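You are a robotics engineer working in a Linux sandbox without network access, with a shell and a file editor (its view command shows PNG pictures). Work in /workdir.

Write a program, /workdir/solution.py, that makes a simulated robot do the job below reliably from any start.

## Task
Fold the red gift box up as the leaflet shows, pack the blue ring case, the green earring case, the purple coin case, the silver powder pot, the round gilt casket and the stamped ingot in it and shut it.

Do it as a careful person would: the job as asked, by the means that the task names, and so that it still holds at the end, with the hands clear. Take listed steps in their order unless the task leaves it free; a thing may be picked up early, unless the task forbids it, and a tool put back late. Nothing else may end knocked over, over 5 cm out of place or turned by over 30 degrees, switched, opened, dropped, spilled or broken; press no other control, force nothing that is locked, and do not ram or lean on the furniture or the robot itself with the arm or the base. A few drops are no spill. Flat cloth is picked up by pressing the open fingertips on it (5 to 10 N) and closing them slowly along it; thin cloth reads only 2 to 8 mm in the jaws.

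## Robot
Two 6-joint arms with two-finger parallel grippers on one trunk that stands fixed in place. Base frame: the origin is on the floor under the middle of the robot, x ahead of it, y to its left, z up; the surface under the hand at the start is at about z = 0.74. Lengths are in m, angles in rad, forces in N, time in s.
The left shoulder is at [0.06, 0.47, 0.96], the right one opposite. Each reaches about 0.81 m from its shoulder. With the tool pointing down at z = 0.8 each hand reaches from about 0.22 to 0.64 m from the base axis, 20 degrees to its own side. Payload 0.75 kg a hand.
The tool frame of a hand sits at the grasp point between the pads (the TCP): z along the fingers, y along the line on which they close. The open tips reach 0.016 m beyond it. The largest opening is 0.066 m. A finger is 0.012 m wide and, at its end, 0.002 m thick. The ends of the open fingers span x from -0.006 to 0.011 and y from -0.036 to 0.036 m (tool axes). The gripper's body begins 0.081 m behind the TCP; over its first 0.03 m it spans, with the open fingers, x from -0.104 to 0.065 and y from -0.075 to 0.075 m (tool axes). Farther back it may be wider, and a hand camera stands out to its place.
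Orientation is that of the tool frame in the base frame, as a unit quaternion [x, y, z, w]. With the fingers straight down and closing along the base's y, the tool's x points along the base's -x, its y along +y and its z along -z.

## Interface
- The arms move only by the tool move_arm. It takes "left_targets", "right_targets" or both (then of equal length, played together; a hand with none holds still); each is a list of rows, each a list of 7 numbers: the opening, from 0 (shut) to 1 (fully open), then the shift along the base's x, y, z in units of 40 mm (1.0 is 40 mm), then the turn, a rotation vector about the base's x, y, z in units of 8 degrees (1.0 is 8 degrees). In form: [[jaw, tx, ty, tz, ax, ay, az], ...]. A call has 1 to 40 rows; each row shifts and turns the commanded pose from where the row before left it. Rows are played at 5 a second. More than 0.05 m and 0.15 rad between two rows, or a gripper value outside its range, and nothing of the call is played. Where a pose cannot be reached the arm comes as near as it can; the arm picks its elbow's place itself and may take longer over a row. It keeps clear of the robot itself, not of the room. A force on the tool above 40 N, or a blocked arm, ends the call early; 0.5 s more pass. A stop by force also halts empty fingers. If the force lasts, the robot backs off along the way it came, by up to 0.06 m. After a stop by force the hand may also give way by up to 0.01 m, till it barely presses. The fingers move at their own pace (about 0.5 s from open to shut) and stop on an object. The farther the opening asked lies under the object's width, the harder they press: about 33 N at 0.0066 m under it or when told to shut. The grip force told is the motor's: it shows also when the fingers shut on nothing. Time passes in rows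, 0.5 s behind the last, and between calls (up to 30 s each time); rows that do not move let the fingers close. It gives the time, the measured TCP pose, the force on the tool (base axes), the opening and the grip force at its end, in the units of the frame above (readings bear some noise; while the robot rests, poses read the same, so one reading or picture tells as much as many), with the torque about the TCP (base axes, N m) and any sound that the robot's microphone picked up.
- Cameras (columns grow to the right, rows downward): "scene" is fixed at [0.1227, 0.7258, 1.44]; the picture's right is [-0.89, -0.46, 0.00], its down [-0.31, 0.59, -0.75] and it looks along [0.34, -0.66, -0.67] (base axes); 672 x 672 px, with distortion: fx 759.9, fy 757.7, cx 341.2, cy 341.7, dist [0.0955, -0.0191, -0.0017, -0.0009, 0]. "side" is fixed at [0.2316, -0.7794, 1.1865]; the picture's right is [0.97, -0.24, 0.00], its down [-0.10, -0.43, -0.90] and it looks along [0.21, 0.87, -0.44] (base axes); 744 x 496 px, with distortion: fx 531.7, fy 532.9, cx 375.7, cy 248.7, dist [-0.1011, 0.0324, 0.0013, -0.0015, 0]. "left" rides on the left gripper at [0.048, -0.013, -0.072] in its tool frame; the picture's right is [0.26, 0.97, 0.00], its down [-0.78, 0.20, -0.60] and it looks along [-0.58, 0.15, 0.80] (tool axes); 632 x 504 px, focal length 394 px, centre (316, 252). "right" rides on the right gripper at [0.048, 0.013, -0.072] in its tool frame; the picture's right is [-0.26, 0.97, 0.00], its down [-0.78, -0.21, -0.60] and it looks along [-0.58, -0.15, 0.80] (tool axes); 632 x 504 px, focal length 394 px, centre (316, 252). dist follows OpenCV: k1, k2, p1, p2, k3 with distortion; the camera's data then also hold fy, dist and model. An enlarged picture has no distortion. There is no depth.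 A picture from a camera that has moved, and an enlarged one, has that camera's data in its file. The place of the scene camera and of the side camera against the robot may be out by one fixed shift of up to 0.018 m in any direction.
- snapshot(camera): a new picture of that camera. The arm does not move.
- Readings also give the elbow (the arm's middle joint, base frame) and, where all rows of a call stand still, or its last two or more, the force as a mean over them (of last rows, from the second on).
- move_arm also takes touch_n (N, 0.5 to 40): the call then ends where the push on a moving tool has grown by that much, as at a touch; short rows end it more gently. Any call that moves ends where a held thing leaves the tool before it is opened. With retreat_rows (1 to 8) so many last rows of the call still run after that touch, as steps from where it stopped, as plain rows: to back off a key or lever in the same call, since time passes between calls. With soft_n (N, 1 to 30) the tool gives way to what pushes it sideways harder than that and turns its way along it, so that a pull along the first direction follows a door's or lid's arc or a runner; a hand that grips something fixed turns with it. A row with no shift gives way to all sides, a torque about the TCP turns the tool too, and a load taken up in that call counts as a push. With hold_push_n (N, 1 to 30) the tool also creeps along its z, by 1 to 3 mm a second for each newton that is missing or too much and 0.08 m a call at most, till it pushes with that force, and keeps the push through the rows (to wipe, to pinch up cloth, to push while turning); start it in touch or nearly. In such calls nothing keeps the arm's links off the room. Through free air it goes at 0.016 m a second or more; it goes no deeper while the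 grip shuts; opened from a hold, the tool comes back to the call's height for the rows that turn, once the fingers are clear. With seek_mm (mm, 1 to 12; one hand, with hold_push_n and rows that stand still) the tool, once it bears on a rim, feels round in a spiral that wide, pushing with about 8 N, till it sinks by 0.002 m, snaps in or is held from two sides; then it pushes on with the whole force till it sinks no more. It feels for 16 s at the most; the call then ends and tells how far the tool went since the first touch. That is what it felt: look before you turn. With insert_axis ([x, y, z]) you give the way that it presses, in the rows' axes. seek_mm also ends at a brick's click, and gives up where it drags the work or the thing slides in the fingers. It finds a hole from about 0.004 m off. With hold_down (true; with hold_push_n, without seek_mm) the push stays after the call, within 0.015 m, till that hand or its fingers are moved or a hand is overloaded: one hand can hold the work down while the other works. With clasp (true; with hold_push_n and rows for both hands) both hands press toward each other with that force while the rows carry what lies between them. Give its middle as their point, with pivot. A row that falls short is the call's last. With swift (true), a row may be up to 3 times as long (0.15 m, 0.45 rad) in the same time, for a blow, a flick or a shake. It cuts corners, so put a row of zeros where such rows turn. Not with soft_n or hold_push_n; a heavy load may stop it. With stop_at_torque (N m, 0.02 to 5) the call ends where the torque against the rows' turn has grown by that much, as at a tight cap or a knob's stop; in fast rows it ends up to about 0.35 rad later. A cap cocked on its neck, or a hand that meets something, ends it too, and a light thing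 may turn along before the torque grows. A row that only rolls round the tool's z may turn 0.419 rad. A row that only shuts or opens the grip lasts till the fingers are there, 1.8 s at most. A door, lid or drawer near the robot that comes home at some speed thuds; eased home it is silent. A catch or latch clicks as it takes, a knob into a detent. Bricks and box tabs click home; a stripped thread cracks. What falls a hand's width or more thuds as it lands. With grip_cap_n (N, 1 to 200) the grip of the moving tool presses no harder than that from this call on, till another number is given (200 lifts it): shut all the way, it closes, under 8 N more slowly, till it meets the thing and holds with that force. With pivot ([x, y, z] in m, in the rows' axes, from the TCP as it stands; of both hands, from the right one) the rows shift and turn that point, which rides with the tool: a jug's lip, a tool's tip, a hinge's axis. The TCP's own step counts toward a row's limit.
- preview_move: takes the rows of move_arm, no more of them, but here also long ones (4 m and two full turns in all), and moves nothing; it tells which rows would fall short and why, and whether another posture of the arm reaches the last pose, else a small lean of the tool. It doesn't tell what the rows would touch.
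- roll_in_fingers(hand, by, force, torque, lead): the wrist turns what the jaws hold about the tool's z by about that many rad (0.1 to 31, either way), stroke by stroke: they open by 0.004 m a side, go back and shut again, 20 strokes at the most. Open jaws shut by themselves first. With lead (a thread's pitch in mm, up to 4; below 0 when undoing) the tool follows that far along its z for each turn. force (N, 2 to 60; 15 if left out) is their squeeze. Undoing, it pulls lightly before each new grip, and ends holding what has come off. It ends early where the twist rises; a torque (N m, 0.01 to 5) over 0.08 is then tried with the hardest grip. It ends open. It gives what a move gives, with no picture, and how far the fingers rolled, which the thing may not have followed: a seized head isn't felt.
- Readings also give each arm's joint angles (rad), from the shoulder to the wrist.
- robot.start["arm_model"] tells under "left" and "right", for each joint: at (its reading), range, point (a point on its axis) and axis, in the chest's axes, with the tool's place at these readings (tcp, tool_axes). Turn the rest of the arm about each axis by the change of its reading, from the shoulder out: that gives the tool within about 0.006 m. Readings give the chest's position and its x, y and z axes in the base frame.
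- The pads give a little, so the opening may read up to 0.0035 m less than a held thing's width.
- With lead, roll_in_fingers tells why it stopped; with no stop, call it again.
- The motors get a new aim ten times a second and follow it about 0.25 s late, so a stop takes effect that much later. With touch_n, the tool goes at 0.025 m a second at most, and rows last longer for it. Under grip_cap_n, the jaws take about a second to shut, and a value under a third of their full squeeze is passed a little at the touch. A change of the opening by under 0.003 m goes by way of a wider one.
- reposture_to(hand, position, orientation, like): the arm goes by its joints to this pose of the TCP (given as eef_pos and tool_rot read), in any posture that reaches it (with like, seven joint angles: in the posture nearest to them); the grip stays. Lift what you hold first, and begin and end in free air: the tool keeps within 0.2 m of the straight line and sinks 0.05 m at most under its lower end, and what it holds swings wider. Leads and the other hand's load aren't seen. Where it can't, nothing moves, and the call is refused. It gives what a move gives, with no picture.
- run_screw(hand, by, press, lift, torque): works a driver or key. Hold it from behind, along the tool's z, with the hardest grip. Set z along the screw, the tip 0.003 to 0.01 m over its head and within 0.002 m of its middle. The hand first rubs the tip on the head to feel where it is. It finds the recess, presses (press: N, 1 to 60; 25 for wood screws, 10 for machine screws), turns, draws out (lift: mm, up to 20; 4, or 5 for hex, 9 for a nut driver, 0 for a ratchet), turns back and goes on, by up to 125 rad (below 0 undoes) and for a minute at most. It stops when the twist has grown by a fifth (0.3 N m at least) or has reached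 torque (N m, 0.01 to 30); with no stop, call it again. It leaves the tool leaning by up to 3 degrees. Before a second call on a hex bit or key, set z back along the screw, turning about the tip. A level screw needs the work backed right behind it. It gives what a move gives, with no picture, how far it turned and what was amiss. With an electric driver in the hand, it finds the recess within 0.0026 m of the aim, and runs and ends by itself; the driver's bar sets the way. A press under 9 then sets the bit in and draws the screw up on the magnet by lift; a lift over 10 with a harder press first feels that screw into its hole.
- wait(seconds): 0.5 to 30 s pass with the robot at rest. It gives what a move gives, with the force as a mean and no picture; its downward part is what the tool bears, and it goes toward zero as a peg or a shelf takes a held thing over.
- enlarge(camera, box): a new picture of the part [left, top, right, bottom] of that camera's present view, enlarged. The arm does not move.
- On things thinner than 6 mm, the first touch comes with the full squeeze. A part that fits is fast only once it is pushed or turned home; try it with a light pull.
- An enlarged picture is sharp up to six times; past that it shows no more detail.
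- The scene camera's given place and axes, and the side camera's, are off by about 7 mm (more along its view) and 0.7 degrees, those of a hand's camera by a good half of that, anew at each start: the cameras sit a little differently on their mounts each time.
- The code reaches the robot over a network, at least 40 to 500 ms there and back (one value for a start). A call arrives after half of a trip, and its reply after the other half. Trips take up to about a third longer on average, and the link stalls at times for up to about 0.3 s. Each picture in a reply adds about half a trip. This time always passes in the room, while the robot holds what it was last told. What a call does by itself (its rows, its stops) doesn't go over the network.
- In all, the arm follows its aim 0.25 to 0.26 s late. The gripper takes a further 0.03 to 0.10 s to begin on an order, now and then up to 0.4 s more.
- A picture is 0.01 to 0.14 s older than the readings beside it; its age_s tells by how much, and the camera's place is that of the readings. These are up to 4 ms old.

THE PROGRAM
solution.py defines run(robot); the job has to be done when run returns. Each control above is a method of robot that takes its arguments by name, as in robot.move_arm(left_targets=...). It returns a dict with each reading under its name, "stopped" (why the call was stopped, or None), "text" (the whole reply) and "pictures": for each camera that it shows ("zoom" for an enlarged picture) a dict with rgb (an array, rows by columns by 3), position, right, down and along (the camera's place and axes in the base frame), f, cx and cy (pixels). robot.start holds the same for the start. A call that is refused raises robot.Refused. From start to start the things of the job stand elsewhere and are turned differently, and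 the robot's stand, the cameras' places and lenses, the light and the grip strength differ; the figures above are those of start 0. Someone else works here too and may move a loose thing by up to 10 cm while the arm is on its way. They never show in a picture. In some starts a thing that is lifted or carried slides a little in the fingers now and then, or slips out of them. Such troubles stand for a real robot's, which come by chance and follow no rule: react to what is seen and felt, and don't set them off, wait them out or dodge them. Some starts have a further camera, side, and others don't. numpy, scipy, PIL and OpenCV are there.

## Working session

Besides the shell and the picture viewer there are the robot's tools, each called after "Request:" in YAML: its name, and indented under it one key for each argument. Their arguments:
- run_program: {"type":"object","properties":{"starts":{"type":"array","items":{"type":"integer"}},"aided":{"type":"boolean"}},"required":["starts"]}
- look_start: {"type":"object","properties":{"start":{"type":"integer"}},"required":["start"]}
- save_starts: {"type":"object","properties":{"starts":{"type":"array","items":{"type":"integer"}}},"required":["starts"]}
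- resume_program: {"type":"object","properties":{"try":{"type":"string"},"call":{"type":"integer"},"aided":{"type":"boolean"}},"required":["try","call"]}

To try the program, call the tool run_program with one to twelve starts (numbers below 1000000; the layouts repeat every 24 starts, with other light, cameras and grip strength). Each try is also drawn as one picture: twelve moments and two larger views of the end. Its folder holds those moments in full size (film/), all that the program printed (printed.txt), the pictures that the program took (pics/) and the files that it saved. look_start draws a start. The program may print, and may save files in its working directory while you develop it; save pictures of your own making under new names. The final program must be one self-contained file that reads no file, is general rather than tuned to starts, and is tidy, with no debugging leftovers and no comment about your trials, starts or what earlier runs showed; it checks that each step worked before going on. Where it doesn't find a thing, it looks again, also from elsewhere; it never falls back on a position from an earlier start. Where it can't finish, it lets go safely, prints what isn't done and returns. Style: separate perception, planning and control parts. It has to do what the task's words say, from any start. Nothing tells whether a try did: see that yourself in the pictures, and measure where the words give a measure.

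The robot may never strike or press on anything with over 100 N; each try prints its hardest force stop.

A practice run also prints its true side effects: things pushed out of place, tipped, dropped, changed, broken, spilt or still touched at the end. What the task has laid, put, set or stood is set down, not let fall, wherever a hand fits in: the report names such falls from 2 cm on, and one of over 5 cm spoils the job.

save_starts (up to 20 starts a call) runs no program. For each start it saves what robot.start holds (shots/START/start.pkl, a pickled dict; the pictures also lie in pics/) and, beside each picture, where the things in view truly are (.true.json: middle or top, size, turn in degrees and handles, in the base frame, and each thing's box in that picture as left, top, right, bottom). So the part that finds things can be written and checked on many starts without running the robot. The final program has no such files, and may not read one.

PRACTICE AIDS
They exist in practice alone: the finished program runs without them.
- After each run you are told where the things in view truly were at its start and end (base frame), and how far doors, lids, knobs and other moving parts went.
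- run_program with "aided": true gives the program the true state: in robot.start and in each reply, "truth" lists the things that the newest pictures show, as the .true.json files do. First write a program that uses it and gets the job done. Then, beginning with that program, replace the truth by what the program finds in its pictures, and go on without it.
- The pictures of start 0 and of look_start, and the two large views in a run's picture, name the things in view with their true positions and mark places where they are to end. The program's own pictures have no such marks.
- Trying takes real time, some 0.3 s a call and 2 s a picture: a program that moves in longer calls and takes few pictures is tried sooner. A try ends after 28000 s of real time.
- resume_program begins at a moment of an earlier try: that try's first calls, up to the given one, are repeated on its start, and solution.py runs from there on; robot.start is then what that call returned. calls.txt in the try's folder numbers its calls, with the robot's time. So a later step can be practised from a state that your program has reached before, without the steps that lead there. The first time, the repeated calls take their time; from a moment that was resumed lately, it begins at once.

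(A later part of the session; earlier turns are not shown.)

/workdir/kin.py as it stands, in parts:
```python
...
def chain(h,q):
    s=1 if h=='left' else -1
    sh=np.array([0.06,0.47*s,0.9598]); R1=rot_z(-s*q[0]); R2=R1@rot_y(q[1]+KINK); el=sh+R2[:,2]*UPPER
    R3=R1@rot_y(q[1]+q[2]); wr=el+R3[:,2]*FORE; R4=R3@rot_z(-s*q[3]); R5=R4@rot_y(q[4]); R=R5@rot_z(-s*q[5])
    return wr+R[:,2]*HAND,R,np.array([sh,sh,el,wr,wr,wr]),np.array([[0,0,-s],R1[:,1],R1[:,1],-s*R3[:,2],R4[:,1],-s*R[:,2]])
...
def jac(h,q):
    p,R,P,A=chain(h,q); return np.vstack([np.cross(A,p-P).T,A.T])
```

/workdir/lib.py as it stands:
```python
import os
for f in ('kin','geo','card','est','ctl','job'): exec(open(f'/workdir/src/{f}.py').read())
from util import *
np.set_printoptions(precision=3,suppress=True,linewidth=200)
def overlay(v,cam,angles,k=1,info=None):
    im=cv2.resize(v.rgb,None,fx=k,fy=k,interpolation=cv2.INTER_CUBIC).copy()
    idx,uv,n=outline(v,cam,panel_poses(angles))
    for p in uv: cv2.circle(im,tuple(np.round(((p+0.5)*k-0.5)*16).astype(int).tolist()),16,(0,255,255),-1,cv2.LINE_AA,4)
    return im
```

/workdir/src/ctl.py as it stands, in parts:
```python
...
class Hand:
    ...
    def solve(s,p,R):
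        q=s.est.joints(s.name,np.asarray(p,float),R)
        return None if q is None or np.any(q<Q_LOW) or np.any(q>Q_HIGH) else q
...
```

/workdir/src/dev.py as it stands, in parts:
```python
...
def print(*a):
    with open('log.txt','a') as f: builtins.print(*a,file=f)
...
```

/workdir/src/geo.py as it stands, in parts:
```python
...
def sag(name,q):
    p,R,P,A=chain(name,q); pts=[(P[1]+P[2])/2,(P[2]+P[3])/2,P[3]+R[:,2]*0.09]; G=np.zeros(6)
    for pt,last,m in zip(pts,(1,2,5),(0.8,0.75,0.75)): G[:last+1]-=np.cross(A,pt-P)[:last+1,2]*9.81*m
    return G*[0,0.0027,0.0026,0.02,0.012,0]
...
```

Request:
run_program:
  starts: [10,17,3,20]
  aided: true

```text
start 10: the program ran to its end; ended at 109 s after 54 calls; force stops 1, the hardest at 40 N; side effects: none; picture: runs/012_start10/film.png
truly, at the start (base frame, m): red gift box middle [0.429, -0.106, 0.741], turned -8.0 degrees; blue ring case middle [0.502, 0.432, 0.75], turned 41.0 degrees; red gift box inside top [0.43, -0.104, 0.743], turned -8.0 degrees; green earring case middle [0.588, 0.188, 0.749], turned 24.0 degrees; purple coin case middle [0.424, -0.429, 0.748], turned 115.0 degrees; silver powder pot middle [0.426, 0.251, 0.75], turned -160.0 degrees; round gilt casket middle [0.608, -0.276, 0.75], turned -162.0 degrees; stamped ingot middle [0.428, -0.325, 0.748], turned -6.0 degrees; red gift box left lid wing middle [0.348, 0.091, 0.741], turned to 0.0 degrees (shut 90.0, open 0.0); red gift box inner wall middle [0.408, -0.251, 0.741], turned to -0.0 degrees (shut 90.0, open 0.0); red gift box wall top middle [0.412, -0.225, 0.741], turned to -0.0 degrees (shut 90.0, open 0.0); red gift box front wall middle [0.416, -0.198, 0.741], turned to -0.0 degrees (shut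 90.0, open 0.0); red gift box left back ear middle [0.324, 0.003, 0.741], turned to 0.0 degrees (shut 90.0, open 0.0); red gift box lid middle [0.456, 0.072, 0.741], turned to -0.0 degrees (shut 90.0, open 0.0); red gift box right front ear middle [0.534, -0.218, 0.741], turned to -0.0 degrees (shut 90.0, open 0.0); red gift box lid flap middle [0.468, 0.154, 0.741], turned to 0.0 degrees (shut 90.0, open 0.0)
truly, at the end (base frame, m): red gift box middle [0.429, -0.11, 0.742], turned -9.0 degrees; blue ring case middle [0.502, 0.432, 0.75], turned 41.0 degrees; red gift box inside top [0.429, -0.108, 0.743], turned -9.0 degrees; green earring case middle [0.588, 0.188, 0.749], turned 24.0 degrees; purple coin case middle [0.424, -0.429, 0.748], turned 115.0 degrees; silver powder pot middle [0.426, 0.251, 0.75], turned -160.0 degrees; round gilt casket middle [0.608, -0.276, 0.75], turned -162.0 degrees; stamped ingot middle [0.428, -0.325, 0.748], turned -6.0 degrees; red gift box inner wall middle [0.406, -0.254, 0.742], turned to -0.0 degrees (shut 90.0, open 0.0); red gift box wall top middle [0.41, -0.228, 0.742], turned to -0.0 degrees (shut 90.0, open 0.0); red gift box left front ear middle [0.296, -0.185, 0.743], turned to 0.0 degrees (shut 90.0, open 0.0); red gift box front wall middle [0.415, -0.201, 0.742], turned to 0.0 degrees (shut 90.0, open 0.0); red gift box right front ear middle [0.533, -0.222, 0.742], turned to 0.0 degrees (shut 90.0, open 0.0); red gift box lid flap middle [0.47, 0.15, 0.742], turned to 0.3 degrees (shut 90.0, open 0.0); red gift box left side middle [0.311, -0.091, 0.743], turned to 3.8 degrees (shut 90.0, open 0.0); red gift box left lid wing middle [0.35, 0.088, 0.742], turned to 1.0 degrees (shut 90.0, open 0.0)
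truly, parts that move: red gift box left lid wing turns from 90 (shut) to 0 (open) degrees: 0 at the start, 0 to 1 on the way, 1 at the end; red gift box inner wall turns from 90 (shut) to 0 (open) degrees: -0 at the start, -0 to -0 on the way, -0 at the end; red gift box wall top turns from 90 (shut) to 0 (open) degrees: -0 at the start, -0 to -0 on the way, -0 at the end; red gift box front wall turns from 90 (shut) to 0 (open) degrees: -0 at the start, -0 to 0.1 on the way, 0 at the end; red gift box left back ear turns from 90 (shut) to 0 (open) degrees: 0 at the start, 0 to 0.2 on the way, 0.2 at the end; red gift box lid turns from 90 (shut) to 0 (open) degrees: -0 at the start, -0 to 0.1 on the way, 0.1 at the end; red gift box right front ear turns from 90 (shut) to 0 (open) degrees: -0 at the start, -0 to -0 on the way, 0 at the end; red gift box lid flap turns from 90 (shut) to 0 (open) degrees: 0 at the start, 0 to 0.3 on the way, 0.3 at the end

start 17: the program ran to its end; ended at 136 s after 88 calls; force stops 4, the hardest at 55 N; side effects: none; picture: runs/012_start17/film.png
truly, at the start (base frame, m): red gift box middle [0.425, -0.102, 0.741], turned -8.0 degrees; blue ring case middle [0.431, 0.284, 0.75], turned 10.0 degrees; red gift box inside top [0.425, -0.1, 0.743], turned -8.0 degrees; green earring case middle [0.482, 0.399, 0.749], turned 10.0 degrees; purple coin case middle [0.339, -0.318, 0.748], turned -168.0 degrees; silver powder pot middle [0.527, 0.249, 0.75], turned -57.0 degrees; round gilt casket middle [0.405, -0.377, 0.75], turned 22.0 degrees; stamped ingot middle [0.481, -0.408, 0.748], turned 6.0 degrees; red gift box left lid wing middle [0.343, 0.095, 0.741], turned to 0.0 degrees (shut 90.0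, open 0.0); red gift box left back ear middle [0.32, 0.007, 0.741], turned to 0.0 degrees (shut 90.0, open 0.0); red gift box lid middle [0.452, 0.076, 0.741], turned to -0.0 degrees (shut 90.0, open 0.0); red gift box lid flap middle [0.464, 0.158, 0.741], turned to 0.0 degrees (shut 90.0, open 0.0); red gift box inner wall middle [0.404, -0.247, 0.741], turned to -0.0 degrees (shut 90.0, open 0.0); red gift box wall top middle [0.408, -0.22, 0.741], turned to -0.0 degrees (shut 90.0, open 0.0); red gift box front wall middle [0.412, -0.194, 0.741], turned to -0.0 degrees (shut 90.0, open 0.0); red gift box left front ear middle [0.293, -0.178, 0.741], turned to -0.0 degrees (shut 90.0, open 0.0)
truly, at the end (base frame, m): red gift box middle [0.464, -0.113, 0.742], turned -10.0 degrees; blue ring case middle [0.431, 0.284, 0.75], turned 10.0 degrees; red gift box inside top [0.464, -0.111, 0.743], turned -10.0 degrees; green earring case middle [0.482, 0.399, 0.749], turned 10.0 degrees; purple coin case middle [0.354, -0.386, 0.748], turned -165.0 degrees; silver powder pot middle [0.527, 0.249, 0.75], turned -57.0 degrees; round gilt casket middle [0.405, -0.377, 0.75], turned 22.0 degrees; stamped ingot middle [0.481, -0.408, 0.748], turned 6.0 degrees; red gift box inner wall middle [0.439, -0.257, 0.742], turned to -0.0 degrees (shut 90.0, open 0.0); red gift box left front ear middle [0.331, -0.186, 0.749], turned to 0.1 degrees (shut 90.0, open 0.0); red gift box wall top middle [0.443, -0.231, 0.742], turned to -0.0 degrees (shut 90.0, open 0.0); red gift box front wall middle [0.448, -0.204, 0.742], turned to 0.1 degrees (shut 90.0, open 0.0); red gift box left side middle [0.347, -0.092, 0.749], turned to 17.4 degrees (shut 90.0, open 0.0); red gift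 box right front ear middle [0.566, -0.227, 0.742], turned to -0.1 degrees (shut 90.0, open 0.0); red gift box left lid wing middle [0.388, 0.087, 0.746], turned to 15.8 degrees (shut 90.0, open 0.0); red gift box lid flap middle [0.509, 0.147, 0.742], turned to 0.7 degrees (shut 90.0, open 0.0)
truly, parts that move: red gift box left lid wing turns from 90 (shut) to 0 (open) degrees: 0 at the start, 0 to 49.8 on the way, 15.8 at the end; red gift box left back ear turns from 90 (shut) to 0 (open) degrees: 0 at the start, 0 to 0.3 on the way, 0.1 at the end; red gift box lid turns from 90 (shut) to 0 (open) degrees: -0 at the start, -0 to 0.2 on the way, 0 at the end; red gift box lid flap turns from 90 (shut) to 0 (open) degrees: 0 at the start, 0 to 0.7 on the way, 0.7 at the end; red gift box inner wall turns from 90 (shut) to 0 (open) degrees: -0 at the start, -0 to -0 on the way, -0 at the end; red gift box wall top turns from 90 (shut) to 0 (open) degrees: -0 at the start, -0 to -0 on the way, -0 at the end; red gift box front wall turns from 90 (shut) to 0 (open) degrees: -0 at the start, -0 to 0.1 on the way, 0.1 at the end; red gift box left front ear turns from 90 (shut) to 0 (open) degrees: -0 at the start, -0 to 0.2 on the way, 0.1 at the end

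start 3: the program ran to its end; ended at 98 s after 53 calls; force stops 1, the hardest at 40 N; side effects: none; picture: runs/012_start3/film.png
truly, at the start (base frame, m): red gift box middle [0.447, -0.121, 0.741], turned -11.0 degrees; blue ring case middle [0.544, 0.217, 0.75], turned 103.0 degrees; red gift box inside top [0.447, -0.119, 0.743], turned -11.0 degrees; green earring case middle [0.403, 0.402, 0.749], turned 153.0 degrees; purple coin case middle [0.437, -0.362, 0.748], turned 47.0 degrees; silver powder pot middle [0.365, 0.329, 0.75], turned 140.0 degrees; round gilt casket middle [0.416, -0.472, 0.75], turned 180.0 degrees; stamped ingot middle [0.536, -0.367, 0.748], turned -124.0 degrees; red gift box wall top middle [0.425, -0.238, 0.741], turned to -0.0 degrees (shut 90.0, open 0.0); red gift box left lid wing middle [0.373, 0.079, 0.741], turned to 0.0 degrees (shut 90.0, open 0.0); red gift box front wall middle [0.43, -0.212, 0.741], turned to -0.0 degrees (shut 90.0, open 0.0); red gift box inner wall middle [0.42, -0.264, 0.741], turned to -0.0 degrees (shut 90.0, open 0.0); red gift box left back ear middle [0.346, -0.008, 0.741], turned to 0.0 degrees (shut 90.0, open 0.0); red gift box left front ear middle [0.312, -0.192, 0.741], turned to -0.0 degrees (shut 90.0, open 0.0); red gift box lid middle [0.48, 0.056, 0.741], turned to -0.0 degrees (shut 90.0, open 0.0); red gift box right front ear middle [0.547, -0.236, 0.741], turned to -0.0 degrees (shut 90.0, open 0.0)
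truly, at the end (base frame, m): red gift box middle [0.452, -0.123, 0.742], turned -13.0 degrees; blue ring case middle [0.544, 0.217, 0.75], turned 103.0 degrees; red gift box inside top [0.452, -0.122, 0.743], turned -13.0 degrees; green earring case middle [0.403, 0.402, 0.749], turned 153.0 degrees; purple coin case middle [0.437, -0.362, 0.748], turned 47.0 degrees; silver powder pot middle [0.365, 0.329, 0.75], turned 140.0 degrees; round gilt casket middle [0.416, -0.472, 0.75], turned 180.0 degrees; stamped ingot middle [0.536, -0.367, 0.748], turned -124.0 degrees; red gift box inner wall middle [0.42, -0.266, 0.742], turned to -0.0 degrees (shut 90.0, open 0.0); red gift box wall top middle [0.425, -0.24, 0.742], turned to -0.0 degrees (shut 90.0, open 0.0); red gift box left front ear middle [0.314, -0.189, 0.742], turned to 0.2 degrees (shut 90.0, open 0.0); red gift box front wall middle [0.431, -0.214, 0.742], turned to 0.1 degrees (shut 90.0, open 0.0); red gift box right front ear middle [0.548, -0.242, 0.742], turned to 0.0 degrees (shut 90.0, open 0.0); red gift box left side middle [0.335, -0.097, 0.742], turned to 0.1 degrees (shut 90.0, open 0.0); red gift box left lid wing middle [0.385, 0.08, 0.742], turned to 0.4 degrees (shut 90.0, open 0.0); red gift box lid flap middle [0.51, 0.134, 0.742], turned to 0.4 degrees (shut 90.0, open 0.0)
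truly, parts that move: red gift box wall top turns from 90 (shut) to 0 (open) degrees: -0 at the start, -0 to -0 on the way, -0 at the end; red gift box left lid wing turns from 90 (shut) to 0 (open) degrees: 0 at the start, 0 to 0.4 on the way, 0.4 at the end; red gift box front wall turns from 90 (shut) to 0 (open) degrees: -0 at the start, -0 to 0.1 on the way, 0.1 at the end; red gift box inner wall turns from 90 (shut) to 0 (open) degrees: -0 at the start, -0 to -0 on the way, -0 at the end; red gift box left back ear turns from 90 (shut) to 0 (open) degrees: 0 at the start, 0 to 0.3 on the way, 0.3 at the end; red gift box left front ear turns from 90 (shut) to 0 (open) degrees: -0 at the start, -0 to 0.2 on the way, 0.2 at the end; red gift box lid turns from 90 (shut) to 0 (open) degrees: -0 at the start, -0 to 0.1 on the way, 0.1 at the end; red gift box right front ear turns from 90 (shut) to 0 (open) degrees: -0 at the start, -0 to 0.1 on the way, 0 at the end

start 20: the program ran to its end; ended at 134 s after 70 calls; force stops 4, the hardest at 52 N; side effects: none; picture: runs/012_start20/film.png
truly, at the start (base frame, m): red gift box middle [0.45, -0.073, 0.741], turned -2.0 degrees; blue ring case middle [0.611, 0.303, 0.75], turned 32.0 degrees; red gift box inside top [0.45, -0.072, 0.743], turned -2.0 degrees; green earring case middle [0.445, 0.317, 0.749], turned -61.0 degrees; purple coin case middle [0.368, -0.409, 0.748], turned 10.0 degrees; silver powder pot middle [0.395, 0.393, 0.75], turned -15.0 degrees; round gilt casket middle [0.665, -0.326, 0.75], turned -113.0 degrees; stamped ingot middle [0.497, -0.338, 0.748], turned -84.0 degrees; red gift box left lid wing middle [0.348, 0.114, 0.741], turned to 0.0 degrees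 (shut 90.0, open 0.0); red gift box left back ear middle [0.334, 0.024, 0.741], turned to 0.0 degrees (shut 90.0, open 0.0); red gift box lid middle [0.458, 0.107, 0.741], turned to -0.0 degrees (shut 90.0, open 0.0); red gift box lid flap middle [0.461, 0.19, 0.741], turned to 0.0 degrees (shut 90.0, open 0.0); red gift box left front ear middle [0.327, -0.163, 0.741], turned to -0.0 degrees (shut 90.0, open 0.0); red gift box back wall middle [0.454, 0.019, 0.741], turned to -0.0 degrees (shut 90.0, open 0.0); red gift box wall top middle [0.446, -0.193, 0.741], turned to -0.0 degrees (shut 90.0, open 0.0); red gift box inner wall middle [0.445, -0.219, 0.741], turned to -0.0 degrees (shut 90.0, open 0.0)
truly, at the end (base frame, m): red gift box middle [0.453, -0.071, 0.742], turned -4.0 degrees; blue ring case middle [0.611, 0.303, 0.75], turned 32.0 degrees; red gift box inside top [0.454, -0.069, 0.743], turned -4.0 degrees; green earring case middle [0.445, 0.317, 0.749], turned -61.0 degrees; purple coin case middle [0.368, -0.409, 0.748], turned 10.0 degrees; silver powder pot middle [0.395, 0.393, 0.75], turned -15.0 degrees; round gilt casket middle [0.665, -0.326, 0.75], turned -113.0 degrees; stamped ingot middle [0.497, -0.338, 0.748], turned -84.0 degrees; red gift box inner wall middle [0.444, -0.217, 0.742], turned to -0.0 degrees (shut 90.0, open 0.0); red gift box left front ear middle [0.327, -0.158, 0.742], turned to 0.0 degrees (shut 90.0, open 0.0); red gift box wall top middle [0.445, -0.191, 0.742], turned to -0.0 degrees (shut 90.0, open 0.0); red gift box lid flap middle [0.471, 0.192, 0.742], turned to 0.4 degrees (shut 90.0, open 0.0); red gift box front wall middle [0.447, -0.164, 0.742], turned to 0.1 degrees (shut 90.0, open 0.0); red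 gift box left lid wing middle [0.356, 0.119, 0.744], turned to 9.3 degrees (shut 90.0, open 0.0); red gift box lid middle [0.465, 0.109, 0.741], turned to 0.1 degrees (shut 90.0, open 0.0); red gift box left side middle [0.334, -0.063, 0.742], turned to 1.0 degrees (shut 90.0, open 0.0)
truly, parts that move: red gift box left lid wing turns from 90 (shut) to 0 (open) degrees: 0 at the start, -0.1 to 39.1 on the way, 9.3 at the end; red gift box left back ear turns from 90 (shut) to 0 (open) degrees: 0 at the start, 0 to 0.4 on the way, 0.4 at the end; red gift box lid turns from 90 (shut) to 0 (open) degrees: -0 at the start, -0 to 0.1 on the way, 0.1 at the end; red gift box lid flap turns from 90 (shut) to 0 (open) degrees: 0 at the start, 0 to 0.4 on the way, 0.4 at the end; red gift box left front ear turns from 90 (shut) to 0 (open) degrees: -0 at the start, -0 to -0 on the way, 0 at the end; red gift box back wall turns from 90 (shut) to 0 (open) degrees: -0 at the start, -0.2 to 0.1 on the way, -0.1 at the end; red gift box wall top turns from 90 (shut) to 0 (open) degrees: -0 at the start, -0 to -0 on the way, -0 at the end; red gift box inner wall turns from 90 (shut) to 0 (open) degrees: -0 at the start, -0 to -0 on the way, -0 at the end
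```

```bash
cd /workdir; cat > lg.sh <<'EOF'
#!/bin/bash
# lg.sh RUN START [from-pattern]
f=$(ls -d /workdir/runs/$1_start$2)/log.txt
awk -v p="${3:-==}" 'index($0,p){on=1} on' $f | sed -e 's/(the readings are from after the stop)//; s/ [a-z+-]*=-\?1\b//g; s/,t0$//' | cut -c1-170
EOF
chmod +x lg.sh; for s in 10 17 3 20; do echo "#### $s"; ./lg.sh 012 $s | grep -v look | sed 's/ B\[.*//'; done
```

```text
#### 10
== side+ right lean 10 F 24 N 10 extra 1.5
#20 press r e[0.9 -0.2 0.2] r[-3.0 -2.7 2.1] F[-4 1 34] o60.6 g1 | 
#21 shut r e[0.4 -0.0 0.2] r[-3.2 -3.0 2.5] F[-2 2 25] o53.1 g9 | 
#22 turn8 r e[-6.9 0.2 -2.1] r[-2.7 -1.2 3.3] F[-6 -2 23] o34.8 g2 | 
#23 turn24 r e[-9.1 -3.0 -8.4] r[-0.9 1.8 -0.7] F[4 7 15] o0.0 g6 | 
#25 out r e[2.2 -0.6 -3.4] r[-0.5 0.4 -0.0] F[8 9 -4] o40.1 g0 | 
== side- right lean 10 F 24 N 10 extra 1.5
#33 press r e[2.5 -1.4 -1.3] r[-0.3 0.5 -0.5] F[0 -1 22] o60.8 g3 | 
#34 shut r e[1.7 -1.5 -1.1] r[-0.4 1.1 -0.6] F[-1 -3 26] o55.1 g10 | 
#35 turn8 r e[2.2 -1.2 -1.5] r[-0.9 0.1 -0.4] F[-4 -5 25] o54.2 g9 | side-=14
#36 turn24 r e[8.4 -4.3 -6.6] r[-1.1 -4.0 4.0] F[4 4 24] o34.2 g0 | side-=4
#38 out r e[3.9 2.8 1.3] r[0.5 -0.5 -0.4] F[1 1 -5] o40.0 g0 | side-=4
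== wing- left lean 10 F 24 N 10 extra 1.5
#46 press l e[-1.7 2.8 1.1] r[-0.1 1.1 1.8] F[-1 1 29] o51.2 g0 | side-=4
#47 shut l e[-5.0 2.8 0.5] r[0.6 1.6 0.9] F[-7 4 35] o38.6 g10 | side-=4
#48 turn8 l e[-8.4 1.2 -3.4] r[1.0 -9.3 0.8] F[4 -3 4] o41.2 g0 | side-=4
   TEXT stopped in row 3 (left hand): the force on the tool passed its limit at 40 N ; the commanded pose is now the measured one
#49 turn24 l e[6.6 7.2 -6.1] r[2.7 -3.9 -2.8] F[-0 -3 17] o15.1 g0 | side-=4
#51 out l e[4.1 -0.5 3.1] r[-0.7 -0.8 0.4] F[1 -1 -6] o40.2 g0 | side-=4
#### 17
== side+ right lean 10 F 24 N 14 extra 1.5
#20 press r e[0.5 -2.4 -1.6] r[-2.5 -2.1 1.6] F[8 10 33] o60.9 g4 | 
#21 shut r e[-0.2 -2.0 -1.1] r[-3.1 -2.5 2.1] F[6 11 23] o53.8 g12 | 
#22 turn8 r e[-0.4 -2.4 -1.7] r[-2.1 -1.2 1.8] F[7 10 19] o53.2 g12 | side+=14
#23 turn24 r e[-16.9 -3.6 -12.4] r[-2.1 2.5 0.0] F[-2 2 16] o3.6 g0 | side+=2
#25 out r e[1.8 -0.4 -4.0] r[-0.6 0.5 -0.1] F[7 9 -5] o40.1 g0 | side+=2
== side- right lean 10 F 24 N 14 extra 1.5
#33 press r e[-0.3 0.7 -0.7] r[0.0 0.4 -0.2] F[3 3 22] o61.3 g3 | 
#34 shut r e[-1.7 -0.8 -0.8] r[-0.3 0.9 -0.0] F[1 1 26] o53.8 g13 | 
#35 turn8 r e[-1.7 -1.3 -1.1] r[-0.7 0.1 0.4] F[-2 -1 22] o53.1 g12 | side-=14
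#36 turn24 r e[-2.1 -1.9 -2.8] r[-2.2 -2.6 1.9] F[-7 0 28] o51.8 g12 | side-=29
#37 turn40 r e[-3.8 -2.6 -4.5] r[-3.6 -6.4 5.0] F[-13 -1 36] o50.4 g11 | side-=43
#40 back r e[4.2 -3.6 16.3] r[-5.1 34.6 4.1] F[-5 -6 1] o55.1 g0 | side-=16
   TEXT stopped in row 2 (right hand): the force on the tool passed its limit at 55 N ; the commanded pose is now the measured one
#41 shut r e[1.8 4.5 6.3] r[0.3 -0.8 0.5] F[3 7 -5] o10.7 g0 | side-=13
#42 turn8 r e[-2.3 -2.1 -1.9] r[-1.3 -0.8 1.2] F[-2 -2 16] o0.0 g11 | side-=13
#43 turn24 r e[-7.4 -2.4 -1.8] r[-3.0 -4.0 5.1] F[-13 -5 29] o0.0 g12 | side-=13
#44 turn40 r e[-8.4 -1.9 -1.3] r[-3.6 -8.6 7.2] F[5 7 4] o0.0 g0 | side-=13
   TEXT stopped in row 4 (right hand): the force on the tool passed its limit at 40 N ; the commanded pose is now the measured one
#47 back r e[2.0 -7.4 -0.6] r[-1.2 0.4 -0.6] F[6 10 9] o50.7 g1 | side-=13
#48 shut r e[-4.1 -7.5 -0.8] r[-1.6 0.4 -0.4] F[-7 -10 25] o46.1 g12 | side-=14
#49 turn6 r e[-0.0 -7.5 -0.9] r[-1.3 0.2 -0.3] F[-4 -9 24] o45.8 g12 | side-=20
#50 turn18 r e[-1.1 -7.6 -2.4] r[-2.3 -1.8 1.5] F[-7 -7 23] o44.2 g13 | side-=29
#51 turn30 r e[-2.1 -7.6 -3.4] r[-3.6 -4.5 3.3] F[-13 -7 31] o44.0 g11 | side-=39
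#55 out r e[4.1 3.1 4.5] r[0.2 -1.1 0.0] F[-0 -0 -6] o39.7 g0 | side-=18 side+=2
== wing- left lean 13 F 24 N 14 extra 1.5
#63 press l e[-3.2 3.0 0.7] r[-0.0 1.6 1.4] F[4 -3 30] o51.2 g0 | side-=18
#64 shut l e[-4.2 3.4 0.1] r[0.6 1.7 0.2] F[-9 6 30] o40.7 g12 | side-=18
#65 turn8 l e[-6.8 3.4 -0.4] r[0.9 1.6 -0.1] F[-12 6 29] o40.7 g13 | wing-=14 side-=18
#66 turn24 l e[-6.6 2.1 -1.5] r[2.7 -2.9 -1.4] F[8 -6 1] o40.1 g0 | wing-=7 side-=18
   TEXT stopped in row 4 (left hand): the force on the tool passed its limit at 40 N ; the commanded pose is now the measured one
#67 turn40 l e[10.0 12.0 -9.4] r[3.9 -4.8 -2.3] F[-9 -0 20] o15.1 g0 | wing-=7 side-=18
#70 back l e[1.1 13.2 0.2] r[0.7 1.3 0.5] F[11 -5 8] o55.1 g2 | wing-=7 side-=17
#71 shut l e[-3.1 13.4 -0.1] r[1.2 1.7 0.5] F[-10 8 24] o46.6 g12 | wing-=8 side-=17
#72 turn8 l e[-0.8 13.1 -0.5] r[1.3 0.9 0.4] F[-7 8 21] o46.3 g11 | wing-=17 side-=17
#73 turn24 l e[-0.6 13.1 -1.7] r[3.3 -1.0 -1.2] F[-16 9 27] o44.7 g12 | wing-=34 side-=17
#74 turn40 l e[2.9 11.5 -2.8] r[4.5 -4.0 -3.7] F[-21 10 32] o42.8 g12 | wing-=50 side-=17
#77 back l e[9.0 9.4 15.4] r[5.4 36.3 -1.0] F[9 -4 -1] o48.7 g0 | wing-=21 side-=17
   TEXT stopped in row 2 (left hand): the force on the tool passed its limit at 45 N ; the commanded pose is now the measured one
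#78 shut l e[4.6 -0.5 10.2] r[-0.9 -0.4 0.0] F[9 -6 -6] o0.2 g26 | wing-=21 side-=17
#79 turn6 l e[-2.9 5.0 -0.2] r[1.1 0.3 -1.1] F[-5 2 17] o0.2 g26 | wing-=11 side-=17
#80 turn18 l e[-3.1 5.0 -0.8] r[2.4 -1.2 -2.7] F[-11 3 21] o0.2 g26 | wing-=11 side-=17
#81 turn30 l e[-3.1 5.2 -1.2] r[3.8 -2.8 -4.0] F[-19 6 28] o0.2 g26 | wing-=11 side-=17
#85 out l e[5.9 1.3 14.5] r[-1.2 -1.0 -0.1] F[-18 9 2] o39.9 g0 | wing-=16 side-=17
#### 3
== side+ right lean 10 F 18 N 7 extra 3
#20 press r e[2.3 -2.4 -0.1] r[-2.5 -2.2 2.1] F[-2 1 27] o58.6 g0 | 
#21 shut r e[5.7 -3.4 -0.4] r[-2.5 -2.8 1.9] F[6 8 14] o45.6 g7 | 
#22 turn8 r e[6.6 -7.5 -1.4] r[-1.6 -1.3 0.6] F[12 10 12] o44.9 g6 | side+=12
#23 turn24 r e[-7.5 -8.6 -11.0] r[-1.6 2.0 -0.8] F[0 2 10] o0.1 g0 | 
#25 out r e[3.0 -0.3 -5.2] r[-0.6 0.2 -0.3] F[8 9 -5] o40.5 g0 | 
== side- right lean 10 F 18 N 7 extra 3
#33 press r e[-0.7 -0.6 1.6] r[0.5 1.5 -2.8] F[2 -1 24] o59.7 g0 | 
#34 shut r e[-12.8 0.6 0.4] r[-0.4 2.2 -1.8] F[-7 -7 28] o40.9 g5 | 
#35 turn8 r e[-8.0 -0.7 -2.9] r[-0.7 0.9 0.7] F[-3 2 17] o15.9 g0 | 
#37 out r e[0.9 0.7 -2.1] r[-0.1 0.1 -0.2] F[0 -1 -7] o39.9 g0 | 
== wing- left lean 25 F 18 N 7 extra 3
#45 press l e[0.1 0.5 2.9] r[0.3 0.4 0.4] F[-0 -2 24] o51.2 g0 | 
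#46 shut l e[-11.1 -0.1 1.1] r[1.1 1.7 -1.1] F[-13 7 34] o34.2 g5 | 
#47 turn8 l e[-14.6 -1.1 -3.7] r[1.2 -11.2 -2.8] F[6 -4 4] o33.9 g0 | 
   TEXT stopped in row 2 (left hand): the force on the tool passed its limit at 40 N ; the commanded pose is now the measured one
#48 turn24 l e[2.5 14.9 -8.3] r[5.1 -3.8 -2.9] F[-1 -5 16] o0.0 g1 | 
#50 out l e[1.3 0.6 3.7] r[-0.5 -0.6 0.6] F[-0 -1 -5] o40.2 g0 | 
#### 20
== side+ right lean 37 F 28 N 12 extra 3
#20 press r e[2.3 -0.6 4.4] r[-6.3 -5.2 2.9] F[-7 -3 2] o59.9 g0 | 
   TEXT stopped in row 6 (right hand): the force on the tool passed its limit at 52 N ; the commanded pose is now the measured one
#21 shut r e[1.1 1.7 7.8] r[0.6 -0.2 -0.3] F[-9 -5 2] o36.4 g0 | 
#22 turn8 r e[-6.0 -7.7 -2.9] r[-7.8 -7.3 10.0] F[4 5 28] o2.3 g0 | 
#24 out r e[3.1 1.6 6.5] r[0.4 -0.6 0.0] F[12 7 -5] o40.1 g0 | 
== side- right lean 10 F 28 N 12 extra 3
#32 press r e[-3.4 -1.7 0.6] r[0.4 1.8 -1.1] F[3 2 36] o61.1 g3 | 
#33 shut r e[-1.7 -2.0 1.0] r[0.5 1.8 -1.4] F[2 -3 30] o50.5 g10 | 
#34 turn8 r e[1.6 -3.0 -0.6] r[0.3 0.7 -0.7] F[3 0 25] o36.9 g2 |
#35 turn24 r e[5.9 -6.7 -7.9] r[-1.2 -2.8 2.4] F[-1 2 25] o0.0 g26 |
#37 out r e[1.3 4.0 -1.0] r[0.3 0.5 -0.1] F[-0 1 -6] o40.1 g0 |
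== wing- left lean 10 F 28 N 12 extra 3
#45 press l e[-0.8 0.4 -0.1] r[0.1 0.8 -0.0] F[-2 2 28] o53.0 g3 |
#46 shut l e[-0.8 1.5 -0.3] r[0.2 0.8 -0.3] F[1 -2 28] o44.9 g10 |
#47 turn8 l e[-1.5 1.4 -0.9] r[0.7 -0.3 -0.9] F[-6 1 28] o44.2 g9 | wing-=16
#48 turn24 l e[-1.8 1.8 -2.5] r[3.4 -3.4 -3.2] F[-15 2 35] o43.3 g10 | wing-=30
#49 turn40 l e[-5.9 1.2 -6.4] r[3.4 -17.9 -3.5] F[6 -5 4] o45.1 g0 | wing-=10
   TEXT stopped in row 2 (left hand): the force on the tool passed its limit at 40 N ; the commanded pose is now the measured one
#52 back l e[0.1 12.3 0.0] r[0.6 0.5 -0.7] F[9 -6 10] o54.8 g1 | wing-=10
#53 shut l e[-5.6 12.4 -0.0] r[1.4 1.0 -0.7] F[-10 8 26] o51.1 g10 | wing-=11
#54 turn8 l e[-0.7 12.7 -0.7] r[1.2 0.0 -1.0] F[-6 6 22] o50.5 g10 | wing-=21
#55 turn24 l e[-0.6 12.6 -2.5] r[3.4 -2.7 -2.9] F[-15 6 30] o48.3 g10 | wing-=39
#56 turn40 l e[-3.9 12.6 -5.3] r[4.2 -12.9 -4.4] F[8 -5 4] o49.4 g0 | wing-=20
   TEXT stopped in row 4 (left hand): the force on the tool passed its limit at 40 N ; the commanded pose is now the measured one
#59 back l e[0.0 11.7 -0.1] r[0.8 -0.2 -0.6] F[11 -7 11] o45.3 g0 |
#60 shut l e[-3.5 11.8 -0.4] r[1.2 0.3 -0.5] F[-4 5 26] o34.3 g9 |
#61 turn6 l e[4.4 12.0 -1.3] r[0.8 -1.0 -0.9] F[-0 2 17] o18.7 g2 | wing-=9
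#62 turn18 l e[2.1 12.9 -3.9] r[2.8 -3.5 -3.6] F[-11 5 26] o0.1 g4 | wing-=9
#63 turn30 l e[-2.7 11.2 -1.0] r[3.1 -12.2 -4.7] F[8 -7 2] o0.1 g0 | wing-=9
   TEXT stopped in row 3 (left hand): the force on the tool passed its limit at 40 N ; the commanded pose is now the measured one
#67 out l e[3.8 -2.5 8.1] r[-1.4 -1.2 0.0] F[1 -1 -6] o40.1 g0 | wing-=9
```

```bash
cd /workdir; cat > fitk.py <<'EOF'
from lib import *
import sys
D=[]
for f in glob.glob('runs/01[12]_start*/data.jsonl'):
    for l in open(f):
        d=json.loads(l); d['f']=f
        if d['qc'] is not None: D.append(d)
print(len(D))
for j in range(6):
    X=[];Y=[];S=[]
    for d in D:
        q=np.array(d['q']); qc=np.array(d['qc']); J=jac(d['h'],q); tau=-J.T@np.r_[d['F'],d['T']]
        p,R,P,A=chain(d['h'],q); pts=[(P[1]+P[2])/2,(P[2]+P[3])/2,P[3]+R[:,2]*0.09]
        G=np.zeros(6)
        for pt,last,m in zip(pts,(1,2,5),(0.8,0.75,0.75)): G[:last+1]-=np.cross(A,pt-P)[:last+1,2]*9.81*m
        X.append([tau[j],G[j],1]); Y.append((qc-q)[j]); S.append(d['f'])
    X=np.array(X);Y=np.array(Y); w=np.ones(len(Y))
    for _ in range(20):
        c=np.linalg.lstsq(X*w[:,None],Y*w,rcond=None)[0]; e=Y-X@c; s=1.5*np.median(np.abs(e))+1e-5; w=1/np.sqrt(1+(e/(2*s))**2)
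    per=[]
    for f in sorted(set(S)):
        m=np.array(S)==f; per.append(round(1/np.linalg.lstsq(X[m]*w[m,None],Y[m]*w[m],rcond=None)[0][0],1))
    print(j,'kp',round(1/c[0],1),'sagc',round(c[1],5),'off',round(c[2],4),'res mrad',round(s*1000,2),'tau range',np.percentile(X[:,0],[2,98]),per)
EOF
python3 fitk.py
```

```text
279
0 kp 93.5 sagc 0.0 off -0.0009 res mrad 5.65 tau range [-3.414  1.22 ] [np.float64(101.5), np.float64(185.0), np.float64(90.5), np.float64(96.0), np.float64(88.2), np.float64(103.5), np.float64(114.5)]
1 kp 247.6 sagc 0.0022 off -0.0223 res mrad 10.6 tau range [-2.696 14.778] [np.float64(344.6), np.float64(322.2), np.float64(275.1), np.float64(275.2), np.float64(238.5), np.float64(224.1), np.float64(273.5)]
2 kp 332.6 sagc -0.00231 off 0.0008 res mrad 5.76 tau range [-3.924  8.487] [np.float64(371.9), np.float64(445.3), np.float64(389.9), np.float64(291.4), np.float64(349.2), np.float64(341.8), np.float64(299.1)]
3 kp 69.3 sagc -0.00584 off 0.002 res mrad 5.19 tau range [-2.086  0.643] [np.float64(56.0), np.float64(81.8), np.float64(74.1), np.float64(65.8), np.float64(67.4), np.float64(66.4), np.float64(70.7)]
4 kp 829.8 sagc -0.01475 off 0.0002 res mrad 8.14 tau range [-4.365  2.485] [np.float64(2859.8), np.float64(2017.2), np.float64(-1779.7), np.float64(744.2), np.float64(686.9), np.float64(673.4), np.float64(1003.1)]
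5 kp 16.2 sagc 0.0 off -0.0024 res mrad 7.3 tau range [-0.329  0.292] [np.float64(21.4), np.float64(17.5), np.float64(14.8), np.float64(15.1), np.float64(15.4), np.float64(16.3), np.float64(17.8)]
```

```bash
cd /workdir; cat > fitk2.py <<'EOF'
from lib import *
np.set_printoptions(precision=2,suppress=True,linewidth=220,formatter={'float':lambda x:f'{x:6.2f}'})
for l in list(open('runs/012_start17/data.jsonl'))[:42]:
    d=json.loads(l)
    if d['h']!='right': continue
    q=np.array(d['q']); qc=np.array(d['qc']); J=jac(d['h'],q); tau=-J.T@np.r_[d['F'],d['T']]
    print(f"{d['tag']:7s}",(qc-q)*1000,tau,np.round(d['sense']).astype(int),np.round(q[3:5],2))
EOF
python3 fitk2.py
```

```text
free    [ -0.58 -19.34   4.89  -5.10  -8.73  -2.70] [ -0.01   0.21   2.49  -0.10   1.37  -0.03] [-1 -1  1 -1 -1 -1] [ -0.00   1.06]
free    [  0.66  -7.21   4.05   3.10  -6.57  -3.80] [  0.23   1.55   1.72   0.12   0.36   0.05] [ 1  1  1  1 -1 -1] [  0.03   0.52]
free    [ -4.84  -3.75   1.34  10.20  -1.03   0.09] [ -0.03   1.13   1.12  -0.12  -0.08   0.05] [-1  1  1  1 -1 -1] [  1.04   0.36]
free    [  2.84 -19.50   3.23   0.96  -0.20  -9.48] [ -0.15   0.09   2.43   0.07   0.32  -0.08] [ 1 -1  1 -1 -1  1] [ -1.27   0.17]
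free    [  1.99  -2.62 -15.74   4.69  -0.28   3.28] [  0.07  -1.13  -3.59   0.14  -1.85   0.06] [ 1  1 -1  1  1  1] [  0.00   0.92]
free    [ -0.22 -13.97  -4.08   0.90   1.45   0.81] [  0.01   0.11   2.72   0.03   1.61  -0.02] [-1 -1  1 -1  1 -1] [ -0.01   1.03]
free    [  1.05   0.16 -27.49   8.93   5.48  -9.44] [ -0.93  -1.93  -4.33   0.15  -3.23   0.04] [ 1  1 -1  1  1 -1] [  0.19   1.25]
free    [  0.46  -3.69  -8.85   0.01   1.29  -0.07] [ -0.30   1.83   1.07  -0.31   0.05  -0.02] [ 1  1  1  1 -1 -1] [  0.20   1.21]
free    [ -3.63   0.30 -11.44   6.83   3.89  -1.81] [ -0.30   2.32   1.66  -0.23   0.40   0.01] [-1  1  1  1 -1 -1] [  0.20   1.13]
press   [-21.09  51.28  10.71 -38.61  -0.34 -25.75] [ -0.91  20.32  12.25  -2.10   1.57  -0.41] [-1  1  0  1 -1 -1] [  0.14   1.11]
shut    [-22.30  27.84  19.11 -19.15  -3.38 -22.10] [ -1.88  14.73   9.51  -1.61   1.75  -0.22] [ 1 -1  1  1 -1  1] [  0.13   1.11]
turn8   [-10.03  23.87  19.33 -16.27   5.21 -16.30] [ -1.19  12.14   8.88  -0.91   2.32  -0.39] [ 1 -1  1 -1 -1  1] [ -0.00   0.81]
turn24  [-16.45  19.02   6.23  -2.90   1.14   1.66] [ -1.21   8.79   4.70   0.21   0.81  -0.05] [ 1 -1  1 -1 -1  1] [ -0.35   0.52]
free    [  8.89 -18.87 -10.09  -5.06  -1.05  10.79] [  0.62  -1.19  -1.67   0.04  -0.68   0.07] [ 1 -1  1 -1 -1  1] [ -0.36   0.50]
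out     [  4.20 -35.23   5.74  -5.55  -5.39   7.97] [ -0.59  -1.20   2.42   0.09   1.91   0.01] [ 1 -1  1  1  1 -1] [ -0.34   0.58]
free    [  2.62 -34.94 -13.45   7.90  -0.82  -5.67] [  0.06  -3.01  -1.94  -0.09  -0.31   0.06] [ 1 -1 -1  1  1 -1] [ -0.31   0.67]
free    [  1.67 -16.41  -2.25  -0.04   7.84   8.29] [ -0.15   0.57   2.74   0.00   1.65   0.03] [-1 -1  1  1  1  1] [ -0.00   1.03]
free    [  2.40  -0.51 -19.71  -3.86  -3.27   1.39] [ -0.05  -0.48  -3.00  -0.05  -1.81  -0.04] [ 1  1 -1  1 -1 -1] [  0.02   0.68]
free    [  2.90  -1.15  -1.38  -3.70  -3.66   2.69] [  0.42   1.84   1.61   0.11   0.38  -0.01] [ 1  1  1  1 -1 -1] [  0.01   0.62]
free    [  4.54  -2.30 -15.83  -2.42  -4.71   2.80] [  0.13  -0.35  -2.75  -0.04  -1.60  -0.05] [ 1  1 -1  1 -1 -1] [  0.01   0.52]
press   [  5.90  35.27  14.86  20.97  23.28  24.64] [  0.48  10.76   6.99   0.87   1.93   0.47] [ 1  1 -1  1 -1 -1] [  0.02   0.50]
shut    [  2.22  35.84  14.71   5.78  19.78  34.67] [ -0.10  12.05   6.88   0.64   1.53   0.38] [-1  1 -1  1  1 -1] [  0.04   0.51]
turn8   [ -4.88  36.06  13.49   2.64  15.04  13.22] [ -0.83  10.11   4.88  -0.21   0.42   0.24] [-1  1 -1  1  1 -1] [  0.31   0.71]
turn24  [-29.34  41.07  10.45 -27.64   2.57 -30.31] [ -2.68  11.82   4.47  -1.87  -1.48  -0.22] [-1  1 -1  1  1 -1] [  0.45   0.99]
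turn40  [-58.32  57.51   6.97 -46.43  -7.17 -41.43] [ -5.16  14.40   3.63  -3.49  -4.26  -0.25] [-1  1 -1  1  1 -1] [  0.52   1.27]
back    [218.17 -235.81 458.85 -372.81 -702.54 390.42] [ -0.88  -0.76  -2.35   0.47  -1.32   0.04] [ 1 -1  1 -1 -1  1] [  0.53   1.29]
shut    [ -1.41 -16.53  10.67   9.52 -11.76  -1.84] [  0.05  -0.96   1.88  -0.07   1.21  -0.03] [ 1 -1  1 -1 -1  1] [  0.13   0.57]
turn8   [-14.35  36.70  10.17  -2.38   9.71 -11.70] [ -0.59   6.99   2.74  -0.45  -0.30   0.00] [-1  1 -1  1  1 -1] [  0.28   0.73]
turn24  [-52.15  47.51   7.03 -24.76 -16.07 -32.42] [ -4.30  10.91   1.55  -2.25  -3.72  -0.13] [-1  1 -1  1  1 -1] [  0.40   1.02]
turn40  [-80.29  83.70 -21.66 -43.62   5.04 -38.39] [  0.38   3.05   3.29  -0.81   1.03  -0.03] [-1  1 -1  1  1 -1] [  0.48   1.27]
back    [ 13.88  19.02  19.86  17.59   7.22  11.24] [  0.53   6.24   6.75   0.08   2.39   0.07] [ 1 -1  1 -1 -1  1] [  0.14   0.58]
shut    [ -5.24  45.53  -3.18  23.00  10.30 -14.37] [ -0.72   8.96   0.99   0.07  -1.44   0.03] [-1  1 -1  1  1 -1] [  0.13   0.59]
turn6   [  2.97  43.76   0.24  17.01  14.13   0.62] [  0.27   8.82   1.62   0.29  -1.17   0.10] [-1  1 -1  1  1 -1] [  0.26   0.68]
turn18  [-16.21  45.73  -2.76  -5.62   5.70 -21.66] [ -1.10   8.60   1.27  -0.71  -2.11  -0.19] [-1  1 -1  1  1 -1] [  0.40   0.88]
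turn30  [-39.60  55.45  -5.39 -22.49  -1.11 -44.88] [ -3.57  10.95   0.91  -1.86  -4.16  -0.36] [-1  1 -1  1  1 -1] [  0.46   1.09]
free    [ -3.63   7.64  -6.41  11.82   7.14  -1.11] [ -0.37   0.20  -0.65   0.11  -0.73   0.03] [-1  1 -1  1  1 -1] [  0.54   1.11]
```

```bash
cd /workdir; cat > fitk.py <<'EOF'
from lib import *
D=[]
for f in glob.glob('runs/01[12]_start*/data.jsonl'):
    for l in open(f):
        d=json.loads(l); d['f']=f
        if d['qc'] is None: continue
        if np.abs(np.array(d['qc'])-d['q']).max()>0.075 or (np.linalg.norm(d['load'][:3])>12 and d['F'][2]<8): break
        D.append(d)
print(len(D))
def grav(h,q):
    p,R,P,A=chain(h,q); pts=[(P[1]+P[2])/2,(P[2]+P[3])/2,P[3]+R[:,2]*0.09,P[3]+R[:,0]*0.05]; out=[]
    for pt,last in zip(pts,(1,2,5,5)):
        G=np.zeros(6); G[:last+1]-=np.cross(A,pt-P)[:last+1,2]*9.81; out.append(G)
    return np.array(out).T
def fit(M,rows,name):
    X=[];Y=[]
    for d in D:
        q=np.array(d['q']); e=np.array(d['qc'])-q; J=jac(d['h'],q); W=M(J)
        X.append(-W@np.c_[np.diag(e),grav(d['h'],q)]); Y.append(np.r_[d['F'],d['T']][rows])
    X=np.vstack(X);Y=np.concatenate(Y); w=np.ones(len(Y))
    for _ in range(20):
        c=np.linalg.lstsq(X*w[:,None],Y*w,rcond=None)[0]; e=Y-X@c; s=1.5*np.median(np.abs(e)); w=1/np.sqrt(1+(e/(2*s))**2)
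    print(name,c.round(2),'res',round(s,3))
fit(lambda J:np.linalg.pinv(J[:3].T),slice(0,3),'pos only')
for lam in(1e-3,0.02,0.05,0.1):
    fit(lambda J:np.linalg.solve(J@J.T+lam**2*np.eye(6),J)[:3],slice(0,3),f'full {lam}')
for lam in(0.1,0.3,1,3):
    fit(lambda J:np.linalg.solve(J@J.T+lam**2*np.diag([0,0,0,1,1,1]),J)[:3],slice(0,3),f'torque damped {lam}')
    fit(lambda J:np.linalg.solve(J@J.T+lam**2*np.diag([0,0,0,1,1,1]),J)[3:],slice(3,6),f'   T')
EOF
python3 fitk.py
```

```text
176
pos only [ 54.67 191.96 216.32  95.04 105.23   0.     0.05  -0.01   1.19  -0.45] res 3.323
full 0.001 [    42.17    130.35    109.85     -5.97    -79.35      2.68 -20064.95  20064.91   3879.96 -13911.87] res 2.648
full 0.02 [  42.45  132.94  111.57   -9.4   -78.56    4.03 -167.01  167.      1.08  -84.04] res 2.708
full 0.05 [  45.24  143.52  122.04  -18.11  -72.05    5.3  -126.94  127.14   -7.54  -55.5 ] res 2.667
full 0.1 [ 57.36 175.14 160.82 -31.03 -56.48   3.99 -68.47  69.06  -2.36 -31.63] res 2.645
torque damped 0.1 [ 42.2  131.26 110.6  -15.11 -77.58   5.28 -21.98  22.08   0.22 -10.75] res 2.681
   T [-10.9   -2.68   1.51   0.09  12.22   0.28  -0.01  -0.08  -0.08   0.15] res 0.119
torque damped 0.3 [ 58.28 139.49 121.96 -24.8  -62.53  -3.08 -11.8   12.36  -0.31  -5.45] res 2.866
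   T [-13.45  -3.34   3.35   2.96  16.44   2.85  -0.1   -0.06   0.04   0.12] res 0.12
torque damped 1 [ 61.05 183.17 187.72  65.47 132.1   20.65  -1.51   1.83   0.48  -0.78] res 3.21
   T [ 2.73 -8.54 20.63 19.99 57.2  15.52 -0.69 -0.15  0.6   0.16] res 0.111
torque damped 3 [ 54.88 191.31 212.46  89.52 111.23  13.04  -0.28   0.35   1.04  -0.49] res 3.208
   T [ 58.14 -27.33 152.55  87.18 404.8   74.32  -5.11  -1.13   4.38   0.48] res 0.116
```

```bash
cd /workdir; cat > fitk.py <<'EOF'
from lib import *
import sys
D=[]
for f in glob.glob(f'runs/{sys.argv[1]}_start*/data.jsonl'):
    prev={}
    for l in open(f):
        d=json.loads(l); d['f']=f
        if d['qc'] is None: continue
        if np.abs(np.array(d['qc'])-d['q']).max()>0.075 or (np.linalg.norm(d['load'][:3])>12 and d['F'][2]<8): break
        d['dq']=np.array(d['q'])-prev.get(d['h'],np.array(d['q'])); prev[d['h']]=np.array(d['q']); D.append(d)
free=[d for d in D if np.linalg.norm(d['load'])==0 and np.abs(d['dq']).min()>0.01]; print(len(D),len(free))
def rob(X,Y):
    w=np.ones(len(Y))
    for _ in range(20):
        c=np.linalg.lstsq(X*w[:,None],Y*w,rcond=None)[0]; e=Y-X@c; s=1.5*np.median(np.abs(e)); w=1/np.sqrt(1+(e/(2*s))**2)
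    return c,s
for name,M in(('pos',lambda J:np.linalg.pinv(J[:3].T)),('pos3',lambda J:np.c_[np.linalg.inv(J[:3,:3].T),np.zeros((3,3))]),('full',lambda J:np.linalg.solve(J@J.T+1e-4*np.eye(6),J)[:3])):
    X=np.vstack([-M(jac(d['h'],np.array(d['q'])))*np.array(d['sense']) for d in free]); Y=np.concatenate([d['F'] for d in free]); c,s=rob(X,Y); print(name,c,s)
    if name=='pos': fr=c
C=[d for d in D if np.linalg.norm(d['load'])>0]+free
for j in range(6):
    X=[];Y=[]
    for d in C:
        q=np.array(d['q']); J=jac(d['h'],q); sn=np.array(d['sense']) if np.linalg.norm(d['load'])==0 else np.clip(d['dq']/0.004,-1,1)
        F=np.array(d['F'])+np.linalg.pinv(J[:3].T)@(fr*sn); F=F*(np.linalg.norm(d['load'])>0); tau=-J.T@np.r_[F,np.array(d['T'])*(np.linalg.norm(d['load'])>0)]
        X.append([tau[j],sn[j],sag(d['h'],q)[j]]); Y.append((np.array(d['qc'])-q)[j])
    c,s=rob(np.array(X),np.array(Y)); print(j,'kp',round(1/c[0]),'dead',round(c[1]*1000,1),'sag',round(c[2],2),'res',round(s*1000,1))
EOF
python3 fitk.py "01[12]"
```

```text
176 71
pos [-0.269  1.284  2.534  0.977 -0.227  0.   ] 2.780533986173523
pos3 [-0.075  1.034  1.76   0.     0.     0.   ] 2.523203062291888
full [-0.004  1.355  1.141 -0.013  0.02   0.016] 1.0044374997348018
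0 kp 105 dead 0.2 sag 0.0 res 4.5
1 kp 258 dead 10.6 sag -0.88 res 4.5
2 kp 287 dead 6.9 sag -1.05 res 4.6
3 kp 66 dead 2.3 sag -1.79 res 5.0
4 kp 278 dead 2.5 sag -0.39 res 4.9
5 kp 14 dead 2.5 sag 0.0 res 7.0
```

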